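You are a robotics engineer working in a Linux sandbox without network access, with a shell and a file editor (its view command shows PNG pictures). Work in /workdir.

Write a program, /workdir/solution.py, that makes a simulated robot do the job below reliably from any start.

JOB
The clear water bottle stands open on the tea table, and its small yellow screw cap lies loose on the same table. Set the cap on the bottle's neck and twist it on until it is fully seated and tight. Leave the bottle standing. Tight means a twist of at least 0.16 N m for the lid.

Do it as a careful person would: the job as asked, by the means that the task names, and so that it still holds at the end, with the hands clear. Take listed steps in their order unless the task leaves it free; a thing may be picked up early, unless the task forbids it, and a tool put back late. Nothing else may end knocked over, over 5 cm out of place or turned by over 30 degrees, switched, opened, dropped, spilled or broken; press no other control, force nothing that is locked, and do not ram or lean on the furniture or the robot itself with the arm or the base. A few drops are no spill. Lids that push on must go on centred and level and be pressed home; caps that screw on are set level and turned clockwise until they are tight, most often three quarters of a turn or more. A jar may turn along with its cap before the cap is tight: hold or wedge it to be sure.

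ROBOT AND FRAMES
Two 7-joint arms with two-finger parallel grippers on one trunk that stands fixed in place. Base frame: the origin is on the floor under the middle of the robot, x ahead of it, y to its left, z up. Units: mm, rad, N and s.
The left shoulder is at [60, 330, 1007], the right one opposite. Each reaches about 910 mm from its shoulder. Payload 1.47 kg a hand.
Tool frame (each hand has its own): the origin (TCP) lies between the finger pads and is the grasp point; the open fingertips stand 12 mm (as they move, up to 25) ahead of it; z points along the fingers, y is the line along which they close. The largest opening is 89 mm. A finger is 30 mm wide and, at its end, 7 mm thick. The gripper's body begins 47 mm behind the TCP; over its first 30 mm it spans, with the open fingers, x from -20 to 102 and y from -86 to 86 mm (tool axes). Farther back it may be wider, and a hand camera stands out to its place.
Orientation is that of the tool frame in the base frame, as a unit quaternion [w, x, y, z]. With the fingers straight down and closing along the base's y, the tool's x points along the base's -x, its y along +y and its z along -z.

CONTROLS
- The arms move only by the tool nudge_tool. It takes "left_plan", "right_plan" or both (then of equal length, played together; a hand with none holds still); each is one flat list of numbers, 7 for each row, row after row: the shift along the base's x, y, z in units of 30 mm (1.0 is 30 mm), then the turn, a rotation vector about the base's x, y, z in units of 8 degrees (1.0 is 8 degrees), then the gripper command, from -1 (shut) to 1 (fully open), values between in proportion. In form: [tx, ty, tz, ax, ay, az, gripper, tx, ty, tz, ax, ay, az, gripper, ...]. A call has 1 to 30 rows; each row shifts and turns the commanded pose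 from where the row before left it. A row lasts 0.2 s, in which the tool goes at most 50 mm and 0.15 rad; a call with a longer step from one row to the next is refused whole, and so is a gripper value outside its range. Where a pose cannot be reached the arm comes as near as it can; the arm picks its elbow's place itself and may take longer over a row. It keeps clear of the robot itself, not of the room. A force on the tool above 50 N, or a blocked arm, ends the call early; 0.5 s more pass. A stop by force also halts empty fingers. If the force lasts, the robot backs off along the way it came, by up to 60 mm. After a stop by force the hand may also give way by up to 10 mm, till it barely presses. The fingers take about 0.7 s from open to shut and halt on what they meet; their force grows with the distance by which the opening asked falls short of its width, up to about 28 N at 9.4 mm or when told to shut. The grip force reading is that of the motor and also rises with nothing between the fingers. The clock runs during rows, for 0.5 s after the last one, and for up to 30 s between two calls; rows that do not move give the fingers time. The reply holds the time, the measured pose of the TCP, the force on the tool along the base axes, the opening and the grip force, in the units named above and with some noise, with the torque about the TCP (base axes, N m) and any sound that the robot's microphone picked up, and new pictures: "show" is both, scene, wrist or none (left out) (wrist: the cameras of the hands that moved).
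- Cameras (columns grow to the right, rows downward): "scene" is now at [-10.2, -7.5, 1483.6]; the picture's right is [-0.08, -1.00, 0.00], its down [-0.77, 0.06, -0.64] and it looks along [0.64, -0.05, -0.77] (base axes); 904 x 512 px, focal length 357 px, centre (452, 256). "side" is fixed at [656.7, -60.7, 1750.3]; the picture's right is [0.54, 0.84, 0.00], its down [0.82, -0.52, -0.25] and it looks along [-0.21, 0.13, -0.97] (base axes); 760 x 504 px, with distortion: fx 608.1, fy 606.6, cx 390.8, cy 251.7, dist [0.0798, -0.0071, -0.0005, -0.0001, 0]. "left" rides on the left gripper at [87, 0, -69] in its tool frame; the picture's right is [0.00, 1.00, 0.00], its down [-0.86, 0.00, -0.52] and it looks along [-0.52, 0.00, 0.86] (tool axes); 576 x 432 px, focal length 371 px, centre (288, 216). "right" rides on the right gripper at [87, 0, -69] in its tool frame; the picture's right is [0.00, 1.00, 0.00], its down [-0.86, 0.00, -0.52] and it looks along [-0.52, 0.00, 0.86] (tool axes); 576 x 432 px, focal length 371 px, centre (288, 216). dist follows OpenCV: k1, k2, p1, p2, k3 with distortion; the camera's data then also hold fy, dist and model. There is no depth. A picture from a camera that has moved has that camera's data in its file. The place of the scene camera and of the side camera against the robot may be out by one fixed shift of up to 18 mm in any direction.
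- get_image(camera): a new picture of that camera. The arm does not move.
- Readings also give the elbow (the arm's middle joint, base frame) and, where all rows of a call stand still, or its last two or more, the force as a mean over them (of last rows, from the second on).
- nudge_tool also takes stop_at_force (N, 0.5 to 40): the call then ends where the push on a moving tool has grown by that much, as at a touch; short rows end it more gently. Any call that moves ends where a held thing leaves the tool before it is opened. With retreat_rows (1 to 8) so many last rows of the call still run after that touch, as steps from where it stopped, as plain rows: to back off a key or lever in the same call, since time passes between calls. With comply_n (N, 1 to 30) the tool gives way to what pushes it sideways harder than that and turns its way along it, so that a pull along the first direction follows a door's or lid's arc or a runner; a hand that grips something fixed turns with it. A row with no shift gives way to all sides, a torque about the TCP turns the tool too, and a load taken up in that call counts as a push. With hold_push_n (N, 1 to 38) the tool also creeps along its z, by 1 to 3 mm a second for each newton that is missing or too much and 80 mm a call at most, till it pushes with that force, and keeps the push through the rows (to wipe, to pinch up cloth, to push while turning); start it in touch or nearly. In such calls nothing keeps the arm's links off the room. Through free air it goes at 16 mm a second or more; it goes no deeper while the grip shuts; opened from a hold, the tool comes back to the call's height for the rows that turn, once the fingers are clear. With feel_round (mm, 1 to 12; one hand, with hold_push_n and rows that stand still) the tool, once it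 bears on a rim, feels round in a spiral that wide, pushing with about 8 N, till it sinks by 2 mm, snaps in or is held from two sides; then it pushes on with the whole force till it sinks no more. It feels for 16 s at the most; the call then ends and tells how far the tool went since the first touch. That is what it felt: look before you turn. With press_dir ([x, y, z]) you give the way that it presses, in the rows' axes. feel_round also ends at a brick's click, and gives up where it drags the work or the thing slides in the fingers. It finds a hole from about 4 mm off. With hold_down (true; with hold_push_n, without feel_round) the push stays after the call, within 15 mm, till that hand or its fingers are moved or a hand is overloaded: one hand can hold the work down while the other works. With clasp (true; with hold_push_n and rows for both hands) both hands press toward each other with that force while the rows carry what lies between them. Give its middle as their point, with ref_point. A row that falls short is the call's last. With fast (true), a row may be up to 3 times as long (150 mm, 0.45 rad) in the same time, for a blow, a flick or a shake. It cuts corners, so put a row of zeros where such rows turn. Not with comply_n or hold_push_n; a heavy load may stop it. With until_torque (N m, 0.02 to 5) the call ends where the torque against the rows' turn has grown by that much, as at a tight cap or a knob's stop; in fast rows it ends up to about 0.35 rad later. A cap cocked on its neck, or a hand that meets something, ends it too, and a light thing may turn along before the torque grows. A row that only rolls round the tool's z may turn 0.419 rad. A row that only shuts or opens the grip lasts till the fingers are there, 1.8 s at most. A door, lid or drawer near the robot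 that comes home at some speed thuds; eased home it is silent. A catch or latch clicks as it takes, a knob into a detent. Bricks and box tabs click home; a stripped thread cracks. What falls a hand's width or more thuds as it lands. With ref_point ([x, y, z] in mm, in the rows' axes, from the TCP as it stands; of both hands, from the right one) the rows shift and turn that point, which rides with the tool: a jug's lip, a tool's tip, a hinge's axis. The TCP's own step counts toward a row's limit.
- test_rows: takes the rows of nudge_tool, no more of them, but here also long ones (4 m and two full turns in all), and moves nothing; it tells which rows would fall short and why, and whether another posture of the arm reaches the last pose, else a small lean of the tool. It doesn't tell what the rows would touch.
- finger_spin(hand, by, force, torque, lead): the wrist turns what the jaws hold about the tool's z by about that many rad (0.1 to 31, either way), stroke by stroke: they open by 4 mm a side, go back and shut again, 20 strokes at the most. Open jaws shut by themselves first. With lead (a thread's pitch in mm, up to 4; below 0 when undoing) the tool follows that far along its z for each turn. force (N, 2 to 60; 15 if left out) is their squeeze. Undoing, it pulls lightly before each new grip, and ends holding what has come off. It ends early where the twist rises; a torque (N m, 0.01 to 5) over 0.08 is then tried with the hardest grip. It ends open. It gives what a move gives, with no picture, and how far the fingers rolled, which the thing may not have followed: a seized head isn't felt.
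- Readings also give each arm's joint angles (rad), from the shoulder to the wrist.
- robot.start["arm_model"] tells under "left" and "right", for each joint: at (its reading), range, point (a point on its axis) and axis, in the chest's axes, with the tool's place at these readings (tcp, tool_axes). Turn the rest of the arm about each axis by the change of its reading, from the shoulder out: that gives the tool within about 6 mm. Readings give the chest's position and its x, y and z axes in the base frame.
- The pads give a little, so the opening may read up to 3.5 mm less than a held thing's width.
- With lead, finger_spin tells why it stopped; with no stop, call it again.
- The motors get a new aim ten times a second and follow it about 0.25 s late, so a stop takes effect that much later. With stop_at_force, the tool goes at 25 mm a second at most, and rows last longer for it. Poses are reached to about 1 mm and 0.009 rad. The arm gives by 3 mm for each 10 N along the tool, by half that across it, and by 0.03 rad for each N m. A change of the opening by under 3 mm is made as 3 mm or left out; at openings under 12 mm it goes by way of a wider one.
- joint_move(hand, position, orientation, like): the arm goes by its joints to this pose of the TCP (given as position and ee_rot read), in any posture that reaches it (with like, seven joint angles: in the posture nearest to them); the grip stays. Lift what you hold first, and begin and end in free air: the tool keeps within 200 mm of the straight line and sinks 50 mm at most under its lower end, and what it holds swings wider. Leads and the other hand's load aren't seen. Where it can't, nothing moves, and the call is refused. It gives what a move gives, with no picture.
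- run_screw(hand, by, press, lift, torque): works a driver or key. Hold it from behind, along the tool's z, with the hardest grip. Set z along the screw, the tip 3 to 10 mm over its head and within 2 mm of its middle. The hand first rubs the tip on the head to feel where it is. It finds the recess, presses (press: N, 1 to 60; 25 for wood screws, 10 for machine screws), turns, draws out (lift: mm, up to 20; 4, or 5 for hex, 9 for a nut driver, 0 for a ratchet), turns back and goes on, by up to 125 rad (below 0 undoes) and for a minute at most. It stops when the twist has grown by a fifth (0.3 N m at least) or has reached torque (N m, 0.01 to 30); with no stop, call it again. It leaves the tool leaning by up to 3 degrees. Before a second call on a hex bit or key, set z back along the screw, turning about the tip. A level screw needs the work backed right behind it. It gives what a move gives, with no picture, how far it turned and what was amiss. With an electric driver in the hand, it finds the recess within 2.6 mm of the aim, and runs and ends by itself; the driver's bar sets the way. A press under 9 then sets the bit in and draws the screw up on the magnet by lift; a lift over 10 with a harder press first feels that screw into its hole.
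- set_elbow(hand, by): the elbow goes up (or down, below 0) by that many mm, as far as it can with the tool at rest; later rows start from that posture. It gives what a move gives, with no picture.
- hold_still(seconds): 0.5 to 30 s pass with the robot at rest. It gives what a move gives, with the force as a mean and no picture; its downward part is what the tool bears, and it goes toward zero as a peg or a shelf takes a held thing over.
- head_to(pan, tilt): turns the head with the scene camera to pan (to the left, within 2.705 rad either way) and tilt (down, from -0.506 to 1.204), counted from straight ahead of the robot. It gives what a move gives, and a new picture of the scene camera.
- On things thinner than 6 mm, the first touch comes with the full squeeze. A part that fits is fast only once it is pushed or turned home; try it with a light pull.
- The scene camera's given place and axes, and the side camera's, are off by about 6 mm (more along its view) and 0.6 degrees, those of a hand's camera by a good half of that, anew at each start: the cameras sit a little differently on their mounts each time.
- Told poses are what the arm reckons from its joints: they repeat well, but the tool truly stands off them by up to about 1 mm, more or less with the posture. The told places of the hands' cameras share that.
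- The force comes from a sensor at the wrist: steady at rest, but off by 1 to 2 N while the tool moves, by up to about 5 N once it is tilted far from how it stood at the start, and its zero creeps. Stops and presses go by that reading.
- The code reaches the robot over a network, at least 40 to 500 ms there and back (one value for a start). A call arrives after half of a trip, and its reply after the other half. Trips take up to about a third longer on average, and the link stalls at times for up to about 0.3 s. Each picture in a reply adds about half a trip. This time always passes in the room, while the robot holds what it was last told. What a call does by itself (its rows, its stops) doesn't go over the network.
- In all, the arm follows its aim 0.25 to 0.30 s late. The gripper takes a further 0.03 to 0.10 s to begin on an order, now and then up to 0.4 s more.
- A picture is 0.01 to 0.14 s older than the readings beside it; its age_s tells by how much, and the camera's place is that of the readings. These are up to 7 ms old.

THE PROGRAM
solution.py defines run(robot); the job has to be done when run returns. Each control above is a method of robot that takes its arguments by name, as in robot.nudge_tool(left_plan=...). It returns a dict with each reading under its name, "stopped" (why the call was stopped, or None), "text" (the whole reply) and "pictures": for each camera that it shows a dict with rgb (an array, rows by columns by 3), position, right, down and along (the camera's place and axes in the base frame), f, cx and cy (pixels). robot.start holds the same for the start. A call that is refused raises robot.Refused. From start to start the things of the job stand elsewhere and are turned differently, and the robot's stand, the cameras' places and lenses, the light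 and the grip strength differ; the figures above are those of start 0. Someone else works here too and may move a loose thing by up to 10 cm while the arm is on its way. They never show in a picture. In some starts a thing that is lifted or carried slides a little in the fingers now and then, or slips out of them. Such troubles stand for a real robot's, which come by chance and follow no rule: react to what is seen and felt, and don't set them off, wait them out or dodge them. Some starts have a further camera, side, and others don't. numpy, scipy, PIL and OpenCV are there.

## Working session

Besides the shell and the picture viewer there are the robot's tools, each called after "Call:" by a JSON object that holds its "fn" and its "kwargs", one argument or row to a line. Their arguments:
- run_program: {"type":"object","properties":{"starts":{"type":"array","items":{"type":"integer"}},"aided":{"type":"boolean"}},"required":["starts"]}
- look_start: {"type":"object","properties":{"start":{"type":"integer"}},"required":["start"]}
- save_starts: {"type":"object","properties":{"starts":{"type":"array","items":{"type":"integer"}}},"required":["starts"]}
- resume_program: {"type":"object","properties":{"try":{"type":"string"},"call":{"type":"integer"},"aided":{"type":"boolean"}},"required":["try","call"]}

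Start 0 reads:
time_s: 0.0
left_position: [365.2, 142.8, 1194.3]
left_ee_rot: [-0.002, -0.002, 1.0, 0.0]
left_contact_force: [0.0, 0.0, 0.0]
left_ft_torque: [0.0, 0.0, 0.0]
left_gripper_width: 88.8
left_finger_force: 0.1
left_joint angles: [1.173, -0.36, -0.454, 1.693, -0.157, 1.775, -2.424]
left_elbow: [58.1, 392.8, 1298.0]
right_position: [366.1, -140.0, 1169.6]
right_ee_rot: [0.0, 0.0, 1.0, 0.001]
right_contact_force: [0.0, 0.0, 0.0]
right_ft_torque: [0.0, 0.0, 0.0]
right_gripper_width: 88.8
right_finger_force: 0.0
right_joint angles: [1.038, -0.368, -0.358, 1.794, -0.127, 1.691, -2.454]
right_elbow: [46.1, -391.0, 1298.1]
chest position: [0.0, -0.1, 1006.9]
chest axes: [[1.0, 0.0, 0.0], [0.0, 1.0, 0.0], [0.0, 0.0, 1.0]]
head pan, tilt: [-0.08, 0.876]
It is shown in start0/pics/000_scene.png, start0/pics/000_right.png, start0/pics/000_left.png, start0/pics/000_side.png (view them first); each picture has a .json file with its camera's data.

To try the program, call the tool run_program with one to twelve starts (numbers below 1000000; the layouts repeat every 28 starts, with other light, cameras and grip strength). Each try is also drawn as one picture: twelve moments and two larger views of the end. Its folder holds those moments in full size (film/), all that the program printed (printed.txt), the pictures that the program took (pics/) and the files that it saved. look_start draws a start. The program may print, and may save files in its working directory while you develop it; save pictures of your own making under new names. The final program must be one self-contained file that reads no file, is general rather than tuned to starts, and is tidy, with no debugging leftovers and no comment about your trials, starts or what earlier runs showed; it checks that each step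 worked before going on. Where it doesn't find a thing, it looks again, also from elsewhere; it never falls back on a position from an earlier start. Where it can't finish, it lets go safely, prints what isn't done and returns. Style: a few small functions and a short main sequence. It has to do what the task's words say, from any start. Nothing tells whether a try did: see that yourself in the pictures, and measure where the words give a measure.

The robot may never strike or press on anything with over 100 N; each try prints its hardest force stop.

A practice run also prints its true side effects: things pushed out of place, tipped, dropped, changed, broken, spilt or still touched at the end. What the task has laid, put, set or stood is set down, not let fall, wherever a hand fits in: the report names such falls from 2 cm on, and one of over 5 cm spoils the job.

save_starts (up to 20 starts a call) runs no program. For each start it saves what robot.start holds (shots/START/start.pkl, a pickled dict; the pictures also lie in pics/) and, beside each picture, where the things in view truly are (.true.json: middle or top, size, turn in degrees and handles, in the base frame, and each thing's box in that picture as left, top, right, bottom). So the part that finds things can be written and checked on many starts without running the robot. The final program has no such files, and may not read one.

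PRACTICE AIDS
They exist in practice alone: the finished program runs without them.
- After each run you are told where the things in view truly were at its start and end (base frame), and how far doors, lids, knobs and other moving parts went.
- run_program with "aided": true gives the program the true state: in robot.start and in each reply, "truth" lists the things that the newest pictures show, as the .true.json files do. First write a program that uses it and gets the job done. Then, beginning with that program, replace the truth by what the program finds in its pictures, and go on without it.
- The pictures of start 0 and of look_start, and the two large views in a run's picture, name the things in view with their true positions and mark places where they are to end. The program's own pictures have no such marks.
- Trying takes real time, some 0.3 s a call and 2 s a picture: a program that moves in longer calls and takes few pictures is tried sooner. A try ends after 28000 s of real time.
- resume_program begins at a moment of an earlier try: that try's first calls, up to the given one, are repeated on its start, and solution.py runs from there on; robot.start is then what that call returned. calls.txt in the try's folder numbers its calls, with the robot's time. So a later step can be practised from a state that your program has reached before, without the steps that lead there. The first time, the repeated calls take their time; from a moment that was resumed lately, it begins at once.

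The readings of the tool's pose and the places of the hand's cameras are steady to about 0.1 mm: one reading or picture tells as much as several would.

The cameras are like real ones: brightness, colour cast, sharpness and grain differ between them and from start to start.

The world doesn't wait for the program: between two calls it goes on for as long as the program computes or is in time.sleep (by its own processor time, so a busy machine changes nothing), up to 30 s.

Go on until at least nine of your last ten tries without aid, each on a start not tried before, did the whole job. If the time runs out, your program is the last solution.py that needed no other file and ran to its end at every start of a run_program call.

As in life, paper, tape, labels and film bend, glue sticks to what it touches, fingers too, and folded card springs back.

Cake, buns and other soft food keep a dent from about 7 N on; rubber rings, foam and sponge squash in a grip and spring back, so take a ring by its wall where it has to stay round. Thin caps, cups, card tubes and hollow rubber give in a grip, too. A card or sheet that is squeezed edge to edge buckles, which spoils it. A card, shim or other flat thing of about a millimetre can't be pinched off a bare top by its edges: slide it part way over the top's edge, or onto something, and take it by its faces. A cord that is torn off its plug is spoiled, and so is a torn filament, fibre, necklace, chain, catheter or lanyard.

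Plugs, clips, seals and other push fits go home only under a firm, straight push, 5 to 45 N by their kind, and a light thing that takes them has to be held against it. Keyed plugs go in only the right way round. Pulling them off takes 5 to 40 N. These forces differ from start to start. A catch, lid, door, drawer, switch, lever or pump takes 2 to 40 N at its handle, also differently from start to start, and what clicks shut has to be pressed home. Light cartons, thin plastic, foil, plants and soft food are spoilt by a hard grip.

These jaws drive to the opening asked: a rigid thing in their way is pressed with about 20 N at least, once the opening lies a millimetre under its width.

```bash
cd /workdir; ls -laR . | head -50; cat start0/pics/*.json; nproc; python3 -V
```

```text
.:
total 16
drwxr-xr-x  4 agent agent 4096 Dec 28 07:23 .
drwxr-xr-x 22 root  root  4096 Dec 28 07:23 ..
drwxr-xr-x  2 agent agent 4096 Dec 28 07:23 pics
drwxr-xr-x  3 agent agent 4096 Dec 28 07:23 start0

./pics:
total 8
drwxr-xr-x 2 agent agent 4096 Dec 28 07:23 .
drwxr-xr-x 4 agent agent 4096 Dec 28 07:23 ..

./start0:
total 12
drwxr-xr-x 3 agent agent 4096 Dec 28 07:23 .
drwxr-xr-x 4 agent agent 4096 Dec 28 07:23 ..
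drwxr-xr-x 2 agent agent 4096 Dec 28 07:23 pics

./start0/pics:
total 1812
drwxr-xr-x 2 agent agent   4096 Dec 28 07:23 .
drwxr-xr-x 3 agent agent   4096 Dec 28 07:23 ..
-rw-r--r-- 1 agent agent    192 Jan  1  1970 000_left.json
-rw-r--r-- 1 agent agent 324086 Jan  1  1970 000_left.png
-rw-r--r-- 1 agent agent    194 Jan  1  1970 000_right.json
-rw-r--r-- 1 agent agent 324937 Jan  1  1970 000_right.png
-rw-r--r-- 1 agent agent    196 Jan  1  1970 000_scene.json
-rw-r--r-- 1 agent agent 619163 Jan  1  1970 000_scene.png
-rw-r--r-- 1 agent agent    274 Jan  1  1970 000_side.json
-rw-r--r-- 1 agent agent 550428 Jan  1  1970 000_side.png
{"position": [279.0, 142.6, 1263.9], "right": [-0.0033, 1.0, 0.0017], "down": [0.8571, 0.002, 0.5151], "along": [0.5151, 0.0032, -0.8571], "f": 370.7, "cx": 288.0, "cy": 216.0, "age_s": 0.041}{"position": [279.4, -139.9, 1238.8], "right": [0.0007, 1.0, 0.0022], "down": [0.8552, -0.0017, 0.5182], "along": [0.5182, 0.0015, -0.8552], "f": 370.7, "cx": 288.0, "cy": 216.0, "age_s": 0.031}{"position": [-10.2, -7.5, 1483.6], "right": [-0.0809, -0.9967, 0.0], "down": [-0.7656, 0.0621, -0.6403], "along": [0.6382, -0.0518, -0.7681], "f": 357.2, "cx": 452.0, "cy": 256.0, "age_s": 0.048}{"position": [656.7, -60.7, 1750.3], "right": [0.5379, 0.843, 0.0], "down": [0.8171, -0.5214, -0.2458], "along": [-0.2072, 0.1322, -0.9693], "f": 608.1, "cx": 390.8, "cy": 251.7, "fy": 606.6, "dist": [0.0798, -0.0071, -0.0005, -0.0001, 0], "model": "radial", "age_s": 0.078}2
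Python 3.13.15
```

View /workdir/start0/pics/000_scene.png

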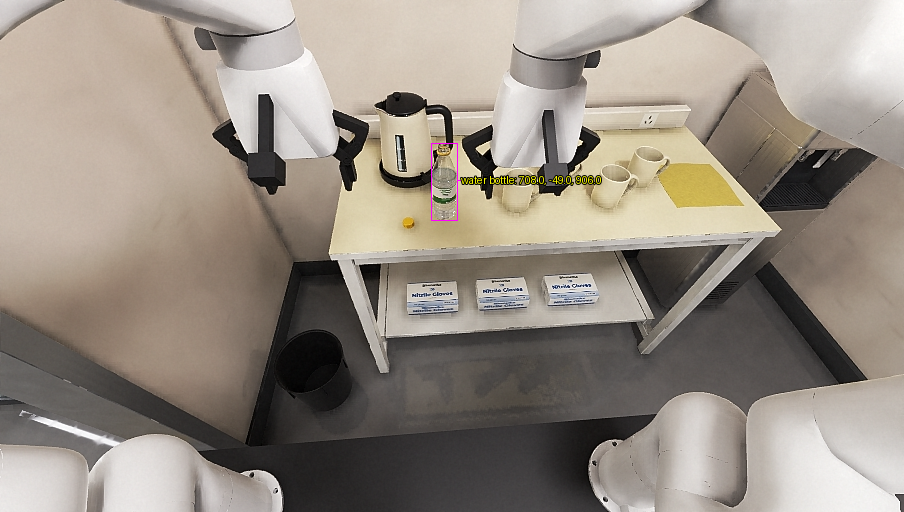

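View /workdir/start0/pics/000_right.png

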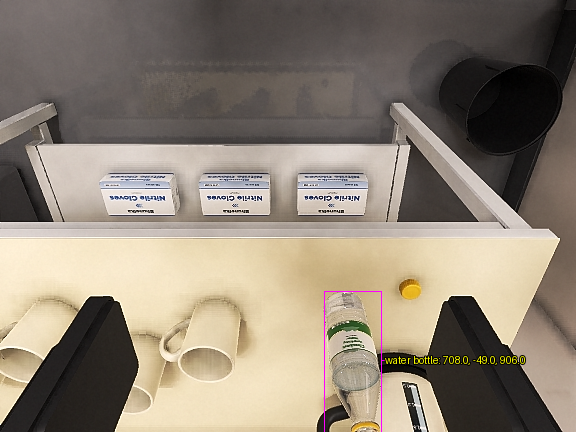

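View /workdir/start0/pics/000_left.png

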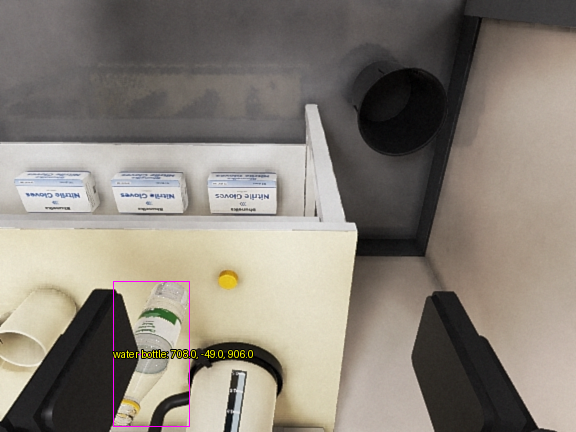

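View /workdir/start0/pics/000_side.png

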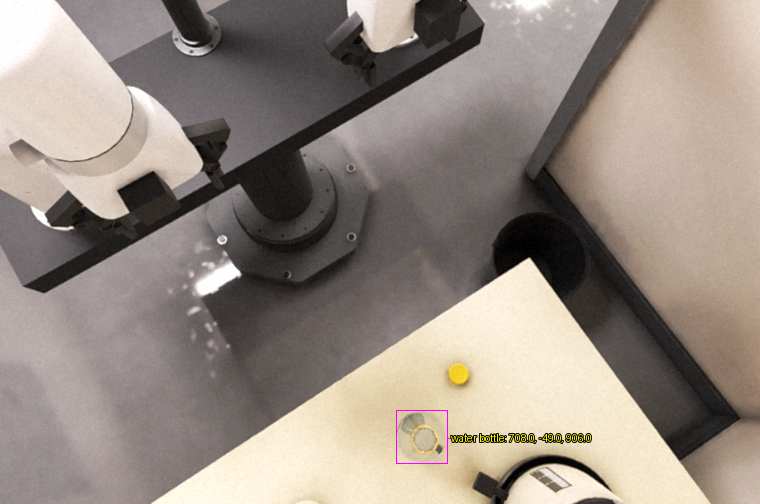

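Call:
{"fn": "save_starts", "kwargs": {
  "starts": [0,1,2,3,4,5,6,7,8,9,10,11,12,13]
}}

```text
shots/0: start.pkl, pics/000_scene.true.json, pics/000_right.true.json, pics/000_left.true.json, pics/000_side.true.json
shots/1: start.pkl, pics/000_scene.true.json, pics/000_right.true.json, pics/000_left.true.json, pics/000_side.true.json
shots/2: start.pkl, pics/000_scene.true.json, pics/000_right.true.json, pics/000_left.true.json, pics/000_side.true.json
shots/3: start.pkl, pics/000_scene.true.json, pics/000_right.true.json, pics/000_left.true.json, pics/000_side.true.json
shots/4: start.pkl, pics/000_scene.true.json, pics/000_right.true.json, pics/000_left.true.json, pics/000_side.true.json
shots/5: start.pkl, pics/000_scene.true.json, pics/000_right.true.json, pics/000_left.true.json, pics/000_side.true.json
shots/6: start.pkl, pics/000_scene.true.json, pics/000_right.true.json, pics/000_left.true.json, pics/000_side.true.json
shots/7: start.pkl, pics/000_scene.true.json, pics/000_right.true.json, pics/000_left.true.json, pics/000_side.true.json
shots/8: start.pkl, pics/000_scene.true.json, pics/000_right.true.json, pics/000_left.true.json, pics/000_side.true.json
shots/9: start.pkl, pics/000_scene.true.json, pics/000_right.true.json, pics/000_left.true.json, pics/000_side.true.json
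shots/10: start.pkl, pics/000_scene.true.json, pics/000_right.true.json, pics/000_left.true.json, pics/000_side.true.json
shots/11: start.pkl, pics/000_scene.true.json, pics/000_right.true.json, pics/000_left.true.json, pics/000_side.true.json
shots/12: start.pkl, pics/000_scene.true.json, pics/000_right.true.json, pics/000_left.true.json, pics/000_side.true.json
shots/13: start.pkl, pics/000_scene.true.json, pics/000_right.true.json, pics/000_left.true.json, pics/000_side.true.json
```

```bash
cd /workdir; ls -R shots/0 shots/1; cat shots/0/pics/*.true.json; python3 -c "
import pickle
s=pickle.load(open('shots/0/start.pkl','rb'))
for k,v in s.items():
    if k=='pictures':
        for c,p in v.items(): print(c,{a:(b if a!='rgb' else b.shape) for a,b in p.items()})
    else: print(k,repr(v))
"
```

```text
shots/0:
pics
start.pkl

shots/0/pics:
000_left.json
000_left.png
000_left.true.json
000_right.json
000_right.png
000_right.true.json
000_scene.json
000_scene.png
000_scene.true.json
000_side.json
000_side.png
000_side.true.json

shots/1:
pics
start.pkl

shots/1/pics:
000_left.json
000_left.png
000_left.true.json
000_right.json
000_right.png
000_right.true.json
000_scene.json
000_scene.png
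000_scene.true.json
000_side.json
000_side.png
000_side.true.json
{"time_s": 0.0, "things": [{"name": "water bottle", "centre": [708.0, -49.0, 906.0], "size": [64.0, 64.0, 213.0], "yaw": -85.0, "tilt": 0, "foot_top_z": [800.0, 1013.0], "box": [113, 281, 189, 426]}]}{"time_s": 0.0, "things": [{"name": "water bottle", "centre": [708.0, -49.0, 906.0], "size": [64.0, 64.0, 213.0], "yaw": -85.0, "tilt": 0, "foot_top_z": [800.0, 1013.0], "box": [324, 291, 381, 432]}]}{"time_s": 0.0, "things": [{"name": "water bottle", "centre": [708.0, -49.0, 906.0], "size": [64.0, 64.0, 213.0], "yaw": -85.0, "tilt": 0, "foot_top_z": [800.0, 1013.0], "box": [431, 143, 457, 220]}]}{"time_s": 0.0, "things": [{"name": "water bottle", "centre": [708.0, -49.0, 906.0], "size": [64.0, 64.0, 213.0], "yaw": -85.0, "tilt": 0, "foot_top_z": [800.0, 1013.0], "box": [396, 410, 447, 463]}]}stopped None
text 'time_s: 0.0\nleft_position: [365.2, 142.8, 1194.3]\nleft_ee_rot: [-0.002, -0.002, 1.0, 0.0]\nleft_contact_force: [0.0, 0.0, 0.0]\nleft_ft_torque: [0.0, 0.0, 0.0]\nleft_gripper_width: 88.8\nleft_finger_force: 0.1\nleft_joint angles: [1.173, -0.36, -0.454, 1.693, -0.157, 1.775, -2.424]\nleft_elbow: [58.1, 392.8, 1298.0]\nright_position: [366.1, -140.0, 1169.6]\nright_ee_rot: [0.0, 0.0, 1.0, 0.001]\nright_contact_force: [0.0, 0.0, 0.0]\nright_ft_torque: [0.0, 0.0, 0.0]\nright_gripper_width: 88.8\nright_finger_force: 0.0\nright_joint angles: [1.038, -0.368, -0.358, 1.794, -0.127, 1.691, -2.454]\nright_elbow: [46.1, -391.0, 1298.1]\nchest position: [0.0, -0.1, 1006.9]\nchest axes: [[1.0, 0.0, 0.0], [0.0, 1.0, 0.0], [0.0, 0.0, 1.0]]\nhead pan, tilt: [-0.08, 0.876]'
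time_s 0.0
left_position [365.2, 142.8, 1194.3]
left_ee_rot [-0.002, -0.002, 1.0, 0.0]
left_contact_force [0.0, 0.0, 0.0]
left_ft_torque [0.0, 0.0, 0.0]
left_gripper_width 88.8
left_finger_force 0.1
left_joint angles [1.173, -0.36, -0.454, 1.693, -0.157, 1.775, -2.424]
left_elbow [58.1, 392.8, 1298.0]
right_position [366.1, -140.0, 1169.6]
right_ee_rot [0.0, 0.0, 1.0, 0.001]
right_contact_force [0.0, 0.0, 0.0]
right_ft_torque [0.0, 0.0, 0.0]
right_gripper_width 88.8
right_finger_force 0.0
right_joint angles [1.038, -0.368, -0.358, 1.794, -0.127, 1.691, -2.454]
right_elbow [46.1, -391.0, 1298.1]
chest position [0.0, -0.1, 1006.9]
chest axes [[1.0, 0.0, 0.0], [0.0, 1.0, 0.0], [0.0, 0.0, 1.0]]
head pan, tilt [-0.08, 0.876]
scene {'position': array([ -10.2,   -7.5, 1483.6]), 'right': array([-0.0809, -0.9967,  0.    ]), 'down': array([-0.7656,  0.0621, -0.6403]), 'along': array([ 0.6382, -0.0518, -0.7681]), 'f': 357.2, 'cx': 452.0, 'cy': 256.0, 'age_s': 0.048, 'rgb': (512, 904, 3)}
right {'position': array([ 279.4, -139.9, 1238.8]), 'right': array([7.0e-04, 1.0e+00, 2.2e-03]), 'down': array([ 0.8552, -0.0017,  0.5182]), 'along': array([ 0.5182,  0.0015, -0.8552]), 'f': 370.7, 'cx': 288.0, 'cy': 216.0, 'age_s': 0.031, 'rgb': (432, 576, 3)}
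left {'position': array([ 279. ,  142.6, 1263.9]), 'right': array([-0.0033,  1.    ,  0.0017]), 'down': array([0.8571, 0.002 , 0.5151]), 'along': array([ 0.5151,  0.0032, -0.8571]), 'f': 370.7, 'cx': 288.0, 'cy': 216.0, 'age_s': 0.041, 'rgb': (432, 576, 3)}
side {'position': array([ 656.7,  -60.7, 1750.3]), 'right': array([0.5379, 0.843 , 0.    ]), 'down': array([ 0.8171, -0.5214, -0.2458]), 'along': array([-0.2072,  0.1322, -0.9693]), 'f': 608.1, 'cx': 390.8, 'cy': 251.7, 'fy': 606.6, 'dist': array([ 0.0798, -0.0071, -0.0005, -0.0001,  0.    ]), 'model': 'radial', 'age_s': 0.078, 'rgb': (504, 760, 3)}
arm_model {'left': {'at': [1.17356, -0.35954, -0.45309, 1.69349, -0.15656, 1.7743, -2.42374], 'range': [[-3.05433, 3.05433], [-2.02458, 2.05949], [-3.05433, 3.05433], [-0.05236, 3.15905], [-3.05433, 3.05433], [-1.65806, 3.10669], [-3.05433, 3.05433]], 'point': [[60.0, 330.0, 0.0], [60.0, 330.0, 0.0], [20.1, 425.1, 274.3], [58.4, 393.2, 290.9], [308.4, 192.6, 434.2], [308.4, 192.6, 434.2], [365.6, 142.9, 337.0]], 'axis': [[0.0, 0.0, -1.0], [0.9221, 0.3869, 0.0], [0.1361, -0.3245, -0.936], [0.6705, 0.7257, -0.1541], [-0.7405, 0.6418, -0.1995], [0.6552, 0.7555, -0.0013], [0.0029, -0.0008, 1.0]], 'slides': [False, False, False, False, False, False, False], 'tcp': [365.1, 143.0, 187.2], 'tool_axes': [[-1.0, -0.0034, 0.0029], [-0.0034, 1.0, 0.0008], [-0.0029, 0.0008, -1.0]]}, 'right': {'at': [1.03882, -0.36861, -0.35727, 1.79455, -0.12689, 1.69175, -2.45323], 'range': [[-3.05433, 3.05433], [-2.02458, 2.05949], [-3.05433, 3.05433], [-0.05236, 3.15905], [-3.05433, 3.05433], [-1.65806, 3.10669], [-3.05433, 3.05433]], 'point': [[60.0, -330.0, 0.0], [60.0, -330.0, 0.0], [6.5, -421.0, 273.3], [45.5, -390.7, 291.0], [307.2, -188.4, 409.1], [307.2, -188.4, 409.1], [366.0, -140.1, 312.3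]], 'axis': [[0.0, 0.0, 1.0], [-0.8618, 0.5073, 0.0], [-0.1828, -0.3105, 0.9329], [-0.6418, 0.7564, 0.126], [0.7667, 0.6302, 0.1221], [-0.635, 0.7725, 0.0004], [0.0009, 0.0012, -1.0]], 'slides': [False, False, False, False, False, False, False], 'tcp': [366.1, -139.9, 162.5], 'tool_axes': [[-1.0, 0.0004, -0.0008], [0.0004, 1.0, 0.0012], [0.0009, 0.0012, -1.0]]}}
```

```bash
cd /workdir; mkdir -p dev; cat > dev/mont.py <<'E'
import sys,cv2,numpy as np
def mont(files,out,cols,w=None,crop=None):
    ims=[]
    for f in files:
        im=cv2.imread(f) if isinstance(f,str) else f
        if im is None: continue
        if crop: im=im[crop[1]:crop[3],crop[0]:crop[2]]
        if w: im=cv2.resize(im,(w,int(im.shape[0]*w/im.shape[1])),interpolation=cv2.INTER_CUBIC if w>im.shape[1] else cv2.INTER_AREA)
        im=im.copy()
        if isinstance(f,str): cv2.putText(im,f[-32:],(3,12),0,0.4,(0,0,255),1)
        ims.append(im)
    H=max(i.shape[0] for i in ims);W=max(i.shape[1] for i in ims)
    rows=(len(ims)+cols-1)//cols
    M=np.zeros((rows*H,cols*W,3),np.uint8)
    for k,i in enumerate(ims):
        M[k//cols*H:k//cols*H+i.shape[0],k%cols*W:k%cols*W+i.shape[1]]=i
    cv2.imwrite(out,M)
if __name__=='__main__':
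    mont(sys.argv[4:],sys.argv[1],int(sys.argv[2]),int(sys.argv[3]) or None)
E
python3 dev/mont.py dev/m.png 2 0 shots/{1,2,3,4,5,6}/pics/000_scene.png
python3 dev/mont.py dev/m2.png 2 0 shots/{7,8,9,10,11,12}/pics/000_scene.png
python3 -c "
import pickle,json
for i in range(14):
    s=pickle.load(open(f'shots/{i}/start.pkl','rb'))
    print(i,s['left_position'],s['right_position'],s['chest position'],s['head pan, tilt'],s['pictures']['scene']['f'],s['pictures']['left']['f'],s['pictures']['side']['position'],json.load(open(f'shots/{i}/pics/000_scene.true.json'))['things'])
"
```

```text
0 [365.2, 142.8, 1194.3] [366.1, -140.0, 1169.6] [0.0, -0.1, 1006.9] [-0.08, 0.876] 357.2 370.7 [ 656.7  -60.7 1750.3] [{'name': 'water bottle', 'centre': [708.0, -49.0, 906.0], 'size': [64.0, 64.0, 213.0], 'yaw': -85.0, 'tilt': 0, 'foot_top_z': [800.0, 1013.0], 'box': [431, 143, 457, 220]}]
1 [369.7, 128.9, 1216.6] [344.1, -187.0, 1169.0] [-0.1, -0.1, 1007.0] [-0.155, 0.581] 322.7 370.7 [ 663.8  -52.9 1763.8] [{'name': 'water bottle', 'centre': [668.0, -29.0, 906.0], 'size': [64.0, 64.0, 213.0], 'yaw': -39.0, 'tilt': 0, 'foot_top_z': [800.0, 1013.0], 'box': [414, 271, 439, 340]}]
2 [351.5, 173.9, 1197.0] [359.6, -156.5, 1238.9] [0.1, -0.0, 1006.9] [0.035, 0.578] 367.4 370.7 [ 580.4   23.6 1771.6] [{'name': 'water bottle', 'centre': [625.0, 63.0, 906.0], 'size': [64.0, 64.0, 213.0], 'yaw': 88.0, 'tilt': 0, 'foot_top_z': [800.0, 1013.0], 'box': [422, 288, 451, 369]}]
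3 [386.8, 60.8, 1213.9] [333.8, -204.3, 1196.8] [0.1, 0.0, 1007.0] [-0.222, 0.668] 383.3 370.7 [ 760.3 -172.3 2113. ] [{'name': 'water bottle', 'centre': [754.0, -188.0, 906.0], 'size': [64.0, 64.0, 213.0], 'yaw': 39.0, 'tilt': 0, 'foot_top_z': [800.0, 1013.0], 'box': [435, 215, 461, 292]}]
4 [377.7, 100.8, 1237.4] [338.8, -196.0, 1194.3] [-0.1, -0.0, 1006.9] [-0.407, 0.749] 419.3 370.7 [ 671.7 -107.  1776.4] [{'name': 'water bottle', 'centre': [740.0, -127.0, 906.0], 'size': [64.0, 64.0, 213.0], 'yaw': 17.0, 'tilt': 0, 'foot_top_z': [800.0, 1013.0], 'box': [337, 185, 374, 272]}]
5 [374.2, 115.9, 1179.0] [344.6, -185.0, 1178.7] [-0.1, -0.1, 1006.9] [0.068, 0.572] 391.5 370.7 [ 811.2 -107.2 2130.9] [{'name': 'water bottle', 'centre': [814.0, -120.0, 906.0], 'size': [64.0, 64.0, 213.0], 'yaw': -9.0, 'tilt': 0, 'foot_top_z': [800.0, 1013.0], 'box': [510, 248, 539, 325]}, {'name': 'lid', 'centre': [570.0, 100.0, 806.0], 'size': [32.0, 32.0, 13.0], 'yaw': 0.0, 'tilt': 0, 'foot_top_z': [800.0, 813.0], 'box': [422, 378, 436, 393]}, {'name': 'mug', 'centre': [630.0, -220.0, 847.0], 'size': [116.0, 78.0, 95.0], 'yaw': -90.0, 'tilt': 0, 'foot_top_z': [800.0, 895.0], 'handles': [[630.0, -274.0, 855.0]], 'box': [547, 330, 603, 385]}]
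6 [337.6, 198.1, 1159.1] [379.9, -94.8, 1207.9] [0.0, 0.0, 1007.0] [0.129, 0.511] 353.7 370.7 [ 735.9  123.3 1737.9] [{'name': 'water bottle', 'centre': [723.0, 121.0, 906.0], 'size': [64.0, 64.0, 213.0], 'yaw': 105.0, 'tilt': 0, 'foot_top_z': [800.0, 1013.0], 'box': [430, 289, 455, 363]}]
7 [370.8, 125.4, 1247.2] [345.7, -183.9, 1247.1] [0.2, 0.1, 1007.1] [-0.033, 0.756] 327.3 370.7 [ 618.6 -108.6 1771.7] [{'name': 'water bottle', 'centre': [628.0, -177.0, 906.0], 'size': [64.0, 64.0, 213.0], 'yaw': -145.0, 'tilt': 0, 'foot_top_z': [800.0, 1013.0], 'box': [491, 215, 520, 285]}]
8 [375.7, 110.7, 1188.6] [369.1, -131.1, 1206.6] [0.1, -0.1, 1007.4] [-0.143, 0.508] 321.0 370.7 [ 734.4  -47.  1740.7] [{'name': 'water bottle', 'centre': [729.0, -60.0, 906.0], 'size': [64.0, 64.0, 213.0], 'yaw': 92.0, 'tilt': 0, 'foot_top_z': [800.0, 1013.0], 'box': [419, 289, 442, 356]}]
9 [376.8, 107.6, 1183.2] [365.4, -141.0, 1245.5] [0.0, -0.1, 1007.0] [-0.066, 0.906] 344.4 370.7 [ 608.8  -28.6 1767.5] [{'name': 'water bottle', 'centre': [667.0, -79.0, 906.0], 'size': [64.0, 64.0, 213.0], 'yaw': 54.0, 'tilt': 0, 'foot_top_z': [800.0, 1013.0], 'box': [453, 140, 478, 218]}]
10 [365.3, 141.4, 1196.0] [353.5, -168.6, 1243.7] [-0.0, -0.0, 1006.8] [-0.237, 0.817] 369.6 370.7 [ 768.8   48.1 2161.1] [{'name': 'water bottle', 'centre': [793.0, 22.0, 906.0], 'size': [64.0, 64.0, 213.0], 'yaw': -98.0, 'tilt': 0, 'foot_top_z': [800.0, 1013.0], 'box': [346, 152, 379, 230]}]
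11 [378.3, 101.2, 1226.8] [310.9, -236.7, 1234.2] [-0.1, 0.1, 1007.0] [-0.105, 0.827] 309.7 370.7 [ 668.1 -116.8 2168.1] [{'name': 'water bottle', 'centre': [740.0, -201.0, 906.0], 'size': [64.0, 64.0, 213.0], 'yaw': 166.0, 'tilt': 0, 'foot_top_z': [800.0, 1013.0], 'box': [477, 166, 500, 231]}]
12 [381.7, 87.5, 1177.7] [409.6, -303.8, 1174.0] [-0.0, 0.2, 1006.9] [0.126, 0.702] 412.4 370.7 [ 893.6 -288.7 2146.8] [{'name': 'water bottle', 'centre': [887.0, -242.0, 906.0], 'size': [64.0, 64.0, 213.0], 'yaw': 91.0, 'tilt': 0, 'foot_top_z': [800.0, 1013.0], 'box': [575, 177, 613, 256]}]
13 [357.6, 159.6, 1251.4] [369.1, -130.8, 1190.1] [0.1, 0.1, 1007.0] [-0.164, 0.693] 381.1 370.7 [ 719.2  -14.2 1802.7] [{'name': 'water bottle', 'centre': [759.0, -75.0, 906.0], 'size': [64.0, 64.0, 213.0], 'yaw': 153.0, 'tilt': 0, 'foot_top_z': [800.0, 1013.0], 'box': [416, 205, 442, 281]}]
```

View /workdir/dev/m.png

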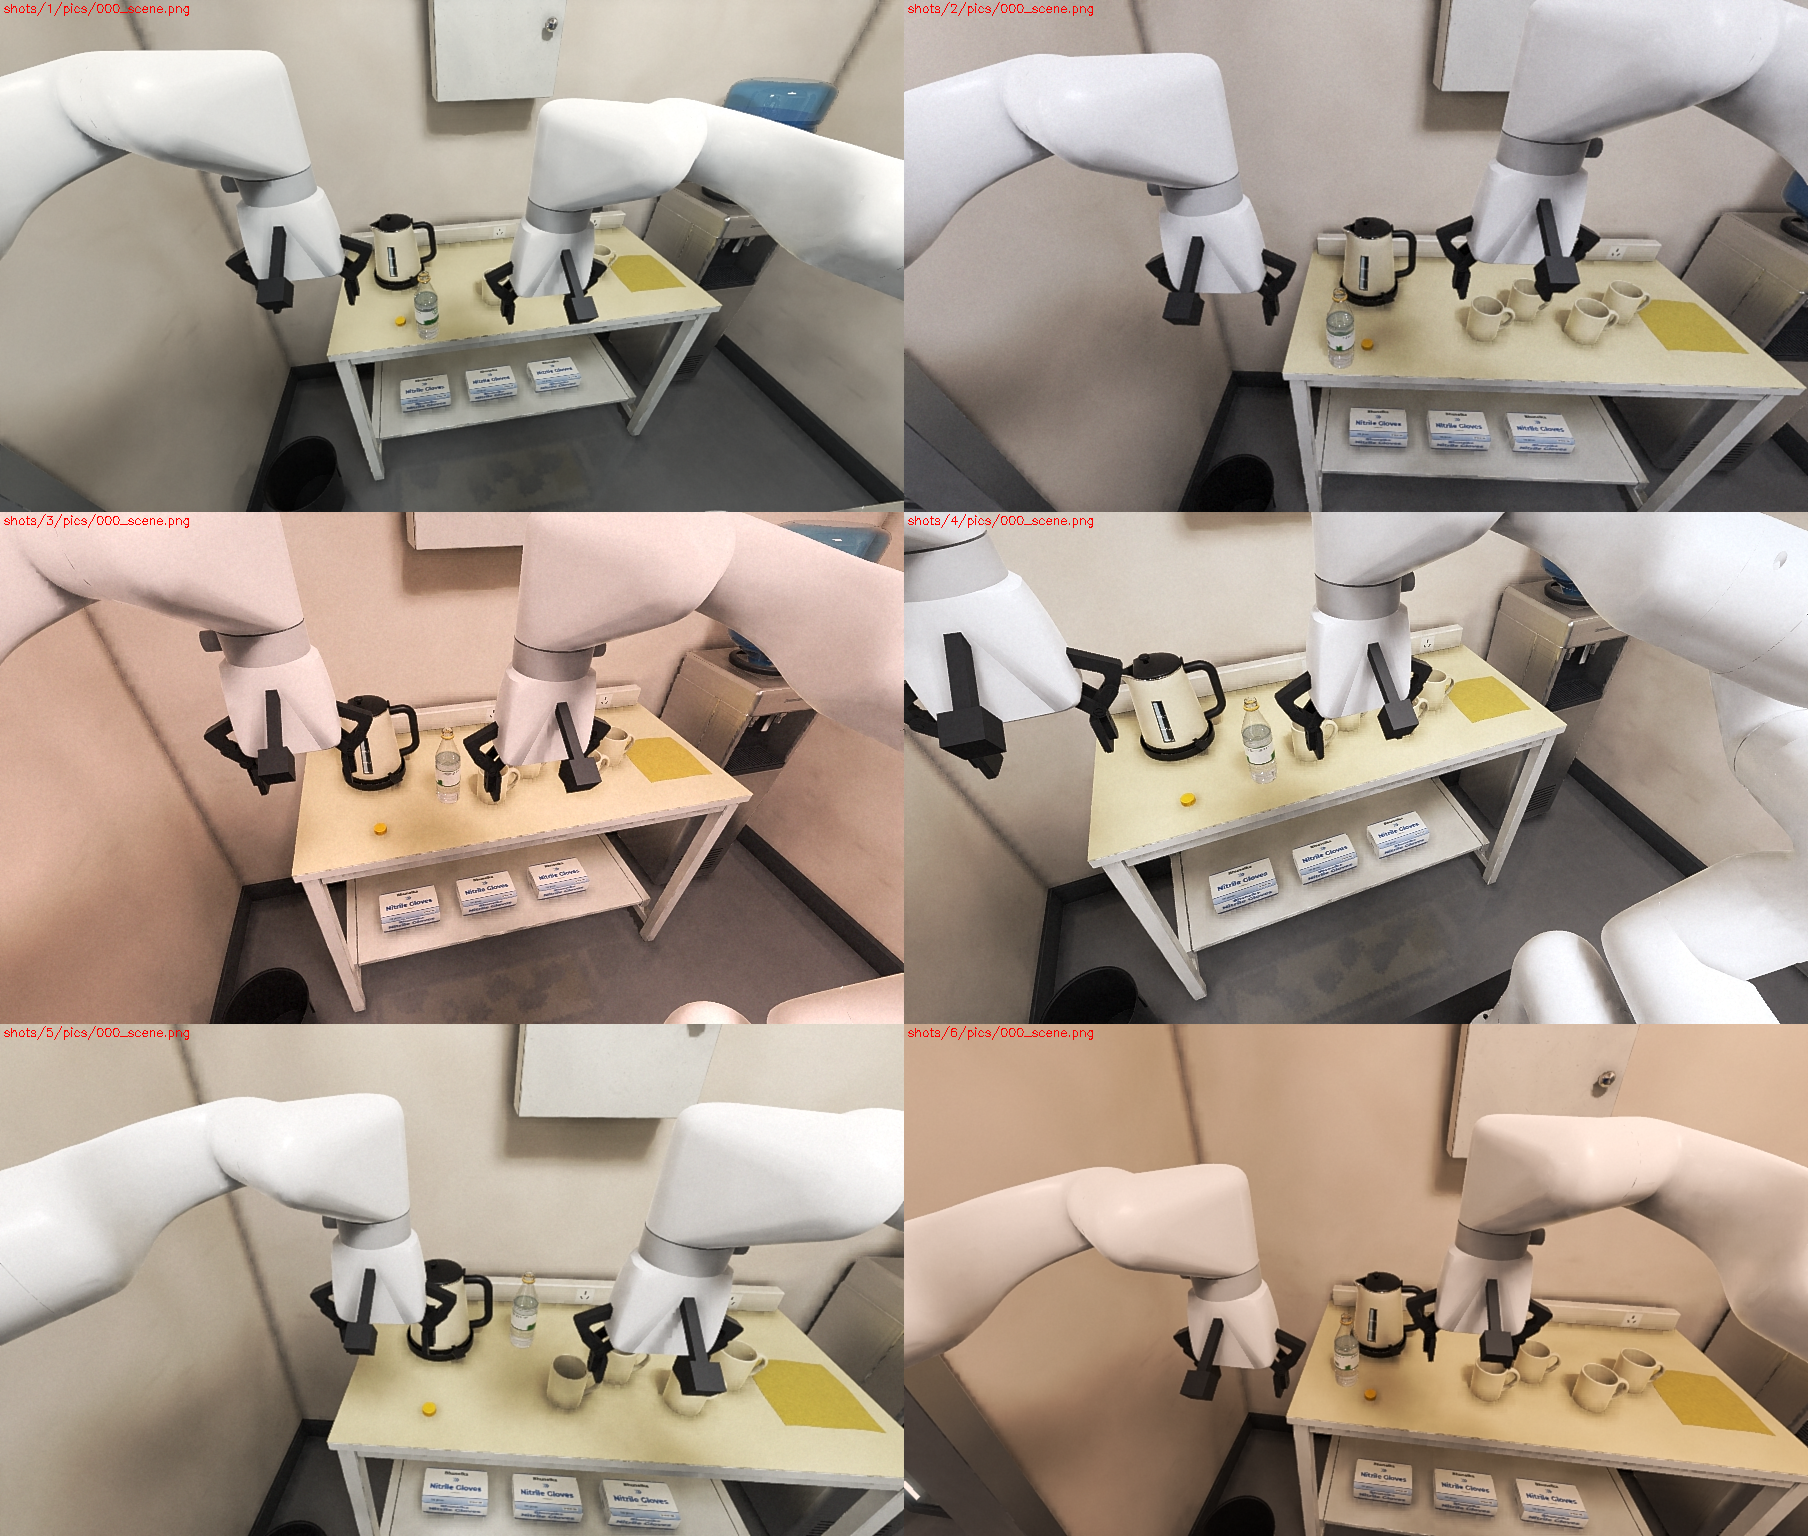

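View /workdir/dev/m2.png

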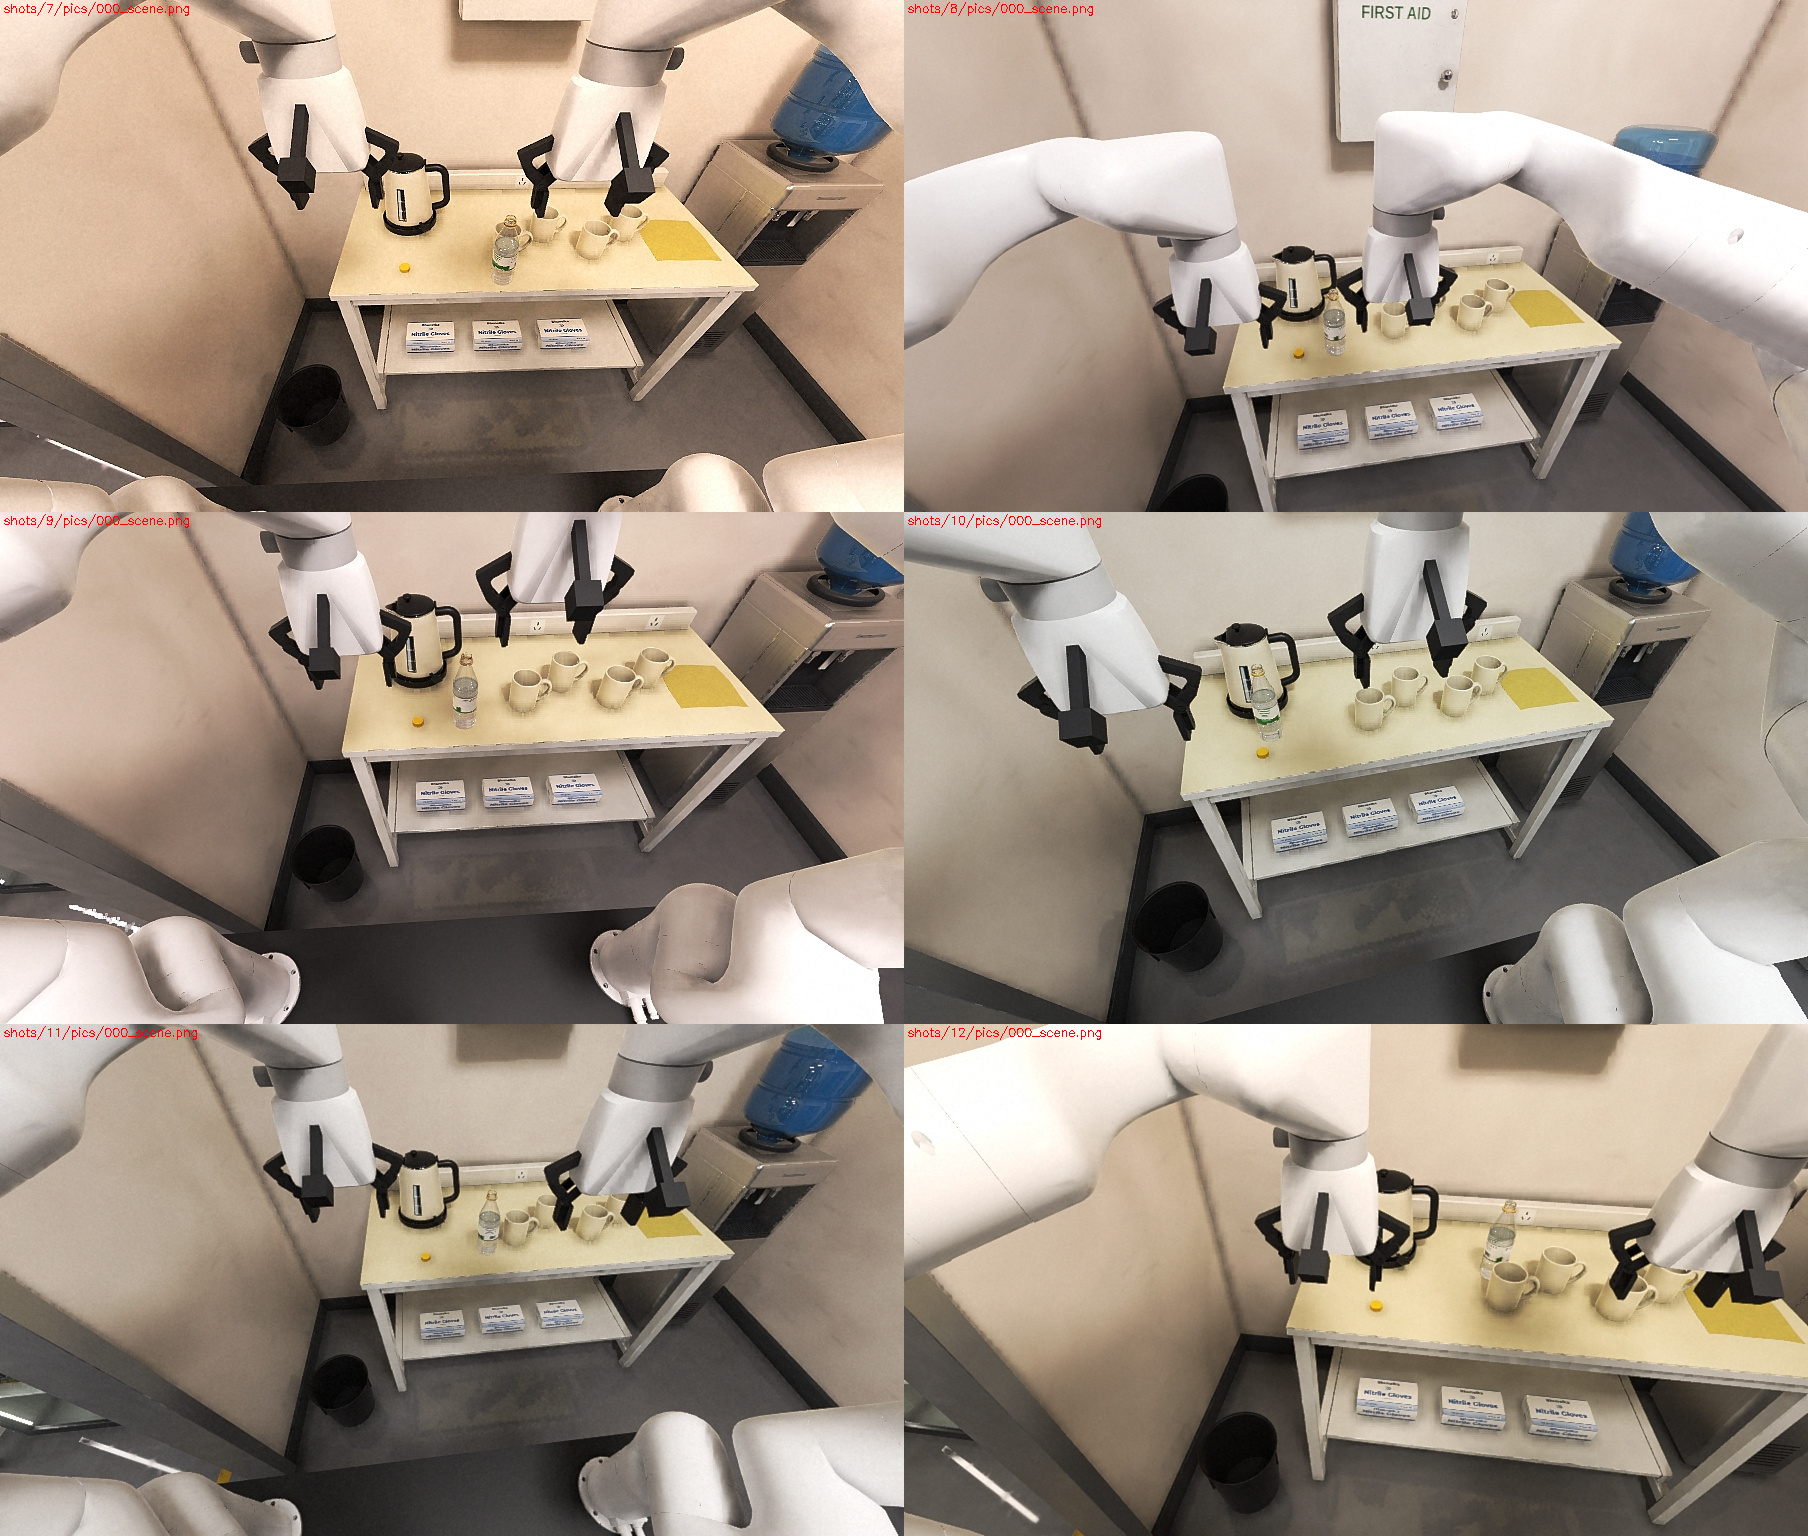

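Call:
{"fn": "save_starts", "kwargs": {
  "starts": [14,15,16,17,18,19,20,21,22,23,24,25,26,27]
}}

```text
shots/14: start.pkl, pics/000_scene.true.json, pics/000_right.true.json, pics/000_left.true.json, pics/000_side.true.json
shots/15: start.pkl, pics/000_scene.true.json, pics/000_right.true.json, pics/000_left.true.json, pics/000_side.true.json
shots/16: start.pkl, pics/000_scene.true.json, pics/000_right.true.json, pics/000_left.true.json, pics/000_side.true.json
shots/17: start.pkl, pics/000_scene.true.json, pics/000_right.true.json, pics/000_left.true.json, pics/000_side.true.json
shots/18: start.pkl, pics/000_scene.true.json, pics/000_right.true.json, pics/000_left.true.json, pics/000_side.true.json
shots/19: start.pkl, pics/000_scene.true.json, pics/000_right.true.json, pics/000_left.true.json, pics/000_side.true.json
shots/20: start.pkl, pics/000_scene.true.json, pics/000_right.true.json, pics/000_left.true.json, pics/000_side.true.json
shots/21: start.pkl, pics/000_scene.true.json, pics/000_right.true.json, pics/000_left.true.json, pics/000_side.true.json
shots/22: start.pkl, pics/000_scene.true.json, pics/000_right.true.json, pics/000_left.true.json, pics/000_side.true.json
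shots/23: start.pkl, pics/000_scene.true.json, pics/000_right.true.json, pics/000_left.true.json, pics/000_side.true.json
shots/24: start.pkl, pics/000_scene.true.json, pics/000_right.true.json, pics/000_left.true.json, pics/000_side.true.json
shots/25: start.pkl, pics/000_scene.true.json, pics/000_right.true.json, pics/000_left.true.json, pics/000_side.true.json
shots/26: start.pkl, pics/000_scene.true.json, pics/000_right.true.json, pics/000_left.true.json, pics/000_side.true.json
shots/27: start.pkl, pics/000_scene.true.json, pics/000_right.true.json, pics/000_left.true.json, pics/000_side.true.json
```

```bash
cd /workdir; python3 dev/mont.py dev/m.png 3 640 shots/{13,14,15,16,17,18,19,20,21,22,23,24,25,26,27}/pics/000_scene.png
python3 dev/mont.py dev/m2.png 5 380 shots/{0..27}/pics/000_side.png
python3 -c "
import pickle,json
for i in range(28):
    s=pickle.load(open(f'shots/{i}/start.pkl','rb'))
    T={}
    for c in s['pictures']:
        for t in json.load(open(f'shots/{i}/pics/000_{c}.true.json'))['things']: T[t['name']]=t['centre']
    print(i,s['left_position'],s['right_position'],list(s['pictures']),T)
"
```

```text
0 [365.2, 142.8, 1194.3] [366.1, -140.0, 1169.6] ['scene', 'right', 'left', 'side'] {'water bottle': [708.0, -49.0, 906.0]}
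1 [369.7, 128.9, 1216.6] [344.1, -187.0, 1169.0] ['scene', 'right', 'left', 'side'] {'water bottle': [668.0, -29.0, 906.0]}
2 [351.5, 173.9, 1197.0] [359.6, -156.5, 1238.9] ['scene', 'right', 'left', 'side'] {'water bottle': [625.0, 63.0, 906.0]}
3 [386.8, 60.8, 1213.9] [333.8, -204.3, 1196.8] ['scene', 'right', 'left', 'side'] {'water bottle': [754.0, -188.0, 906.0]}
4 [377.7, 100.8, 1237.4] [338.8, -196.0, 1194.3] ['scene', 'right', 'left', 'side'] {'water bottle': [740.0, -127.0, 906.0]}
5 [374.2, 115.9, 1179.0] [344.6, -185.0, 1178.7] ['scene', 'right', 'left', 'side'] {'water bottle': [814.0, -120.0, 906.0], 'lid': [570.0, 100.0, 806.0], 'mug': [630.0, -220.0, 847.0]}
6 [337.6, 198.1, 1159.1] [379.9, -94.8, 1207.9] ['scene', 'right', 'left', 'side'] {'water bottle': [723.0, 121.0, 906.0]}
7 [370.8, 125.4, 1247.2] [345.7, -183.9, 1247.1] ['scene', 'right', 'left', 'side'] {'water bottle': [628.0, -177.0, 906.0]}
8 [375.7, 110.7, 1188.6] [369.1, -131.1, 1206.6] ['scene', 'right', 'left', 'side'] {'water bottle': [729.0, -60.0, 906.0]}
9 [376.8, 107.6, 1183.2] [365.4, -141.0, 1245.5] ['scene', 'right', 'left', 'side'] {'water bottle': [667.0, -79.0, 906.0]}
10 [365.3, 141.4, 1196.0] [353.5, -168.6, 1243.7] ['scene', 'right', 'left', 'side'] {'water bottle': [793.0, 22.0, 906.0]}
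11 [378.3, 101.2, 1226.8] [310.9, -236.7, 1234.2] ['scene', 'right', 'left', 'side'] {'water bottle': [740.0, -201.0, 906.0]}
12 [381.7, 87.5, 1177.7] [409.6, -303.8, 1174.0] ['scene', 'right', 'left', 'side'] {'water bottle': [887.0, -242.0, 906.0]}
13 [357.6, 159.6, 1251.4] [369.1, -130.8, 1190.1] ['scene', 'right', 'left', 'side'] {'water bottle': [759.0, -75.0, 906.0]}
14 [337.8, 199.6, 1153.6] [373.2, -119.0, 1236.8] ['scene', 'right', 'left', 'side'] {'water bottle': [682.0, 123.0, 906.0]}
15 [380.7, 91.2, 1178.2] [335.3, -201.7, 1181.5] ['scene', 'right', 'left', 'side'] {'water bottle': [676.0, -166.0, 906.0]}
16 [366.5, 137.6, 1175.1] [352.2, -171.3, 1245.3] ['scene', 'right', 'left', 'side'] {'water bottle': [850.0, -34.0, 906.0]}
17 [381.1, 89.4, 1212.4] [330.6, -210.4, 1170.1] ['scene', 'right', 'left', 'side'] {'water bottle': [740.0, -96.0, 906.0]}
18 [370.2, 127.6, 1193.0] [335.4, -201.8, 1235.6] ['scene', 'right', 'left', 'side'] {'water bottle': [629.0, -205.0, 906.0]}
19 [347.9, 179.1, 1251.8] [367.8, -134.6, 1230.6] ['scene', 'right', 'left', 'side'] {'water bottle': [744.0, -45.0, 906.0]}
20 [317.9, 228.8, 1207.7] [375.4, -110.7, 1205.0] ['scene', 'right', 'left', 'side'] {'water bottle': [716.0, 132.0, 906.0]}
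21 [382.4, 85.9, 1167.7] [329.0, -212.1, 1210.9] ['scene', 'right', 'left', 'side'] {'water bottle': [738.0, -158.0, 906.0]}
22 [375.3, 111.9, 1210.1] [338.7, -196.4, 1224.9] ['scene', 'right', 'left', 'side'] {'water bottle': [793.0, -137.0, 906.0]}
23 [383.2, 80.5, 1173.2] [327.4, -214.9, 1233.4] ['scene', 'right', 'left', 'side'] {'water bottle': [919.0, -250.0, 906.0]}
24 [369.9, 130.5, 1149.2] [356.2, -162.9, 1249.6] ['scene', 'right', 'left', 'side'] {'water bottle': [749.0, -117.0, 906.0]}
25 [367.5, 133.9, 1159.4] [342.9, -190.0, 1164.9] ['scene', 'right', 'left', 'side'] {'water bottle': [812.0, -152.0, 906.0]}
26 [381.4, 88.2, 1225.2] [331.9, -208.1, 1208.8] ['scene', 'right', 'left', 'side'] {'water bottle': [637.0, -188.0, 906.0]}
27 [315.4, 58.6, 1251.7] [323.2, -221.3, 1210.0] ['scene', 'right', 'left', 'side'] {'water bottle': [871.0, -255.0, 906.0]}
```

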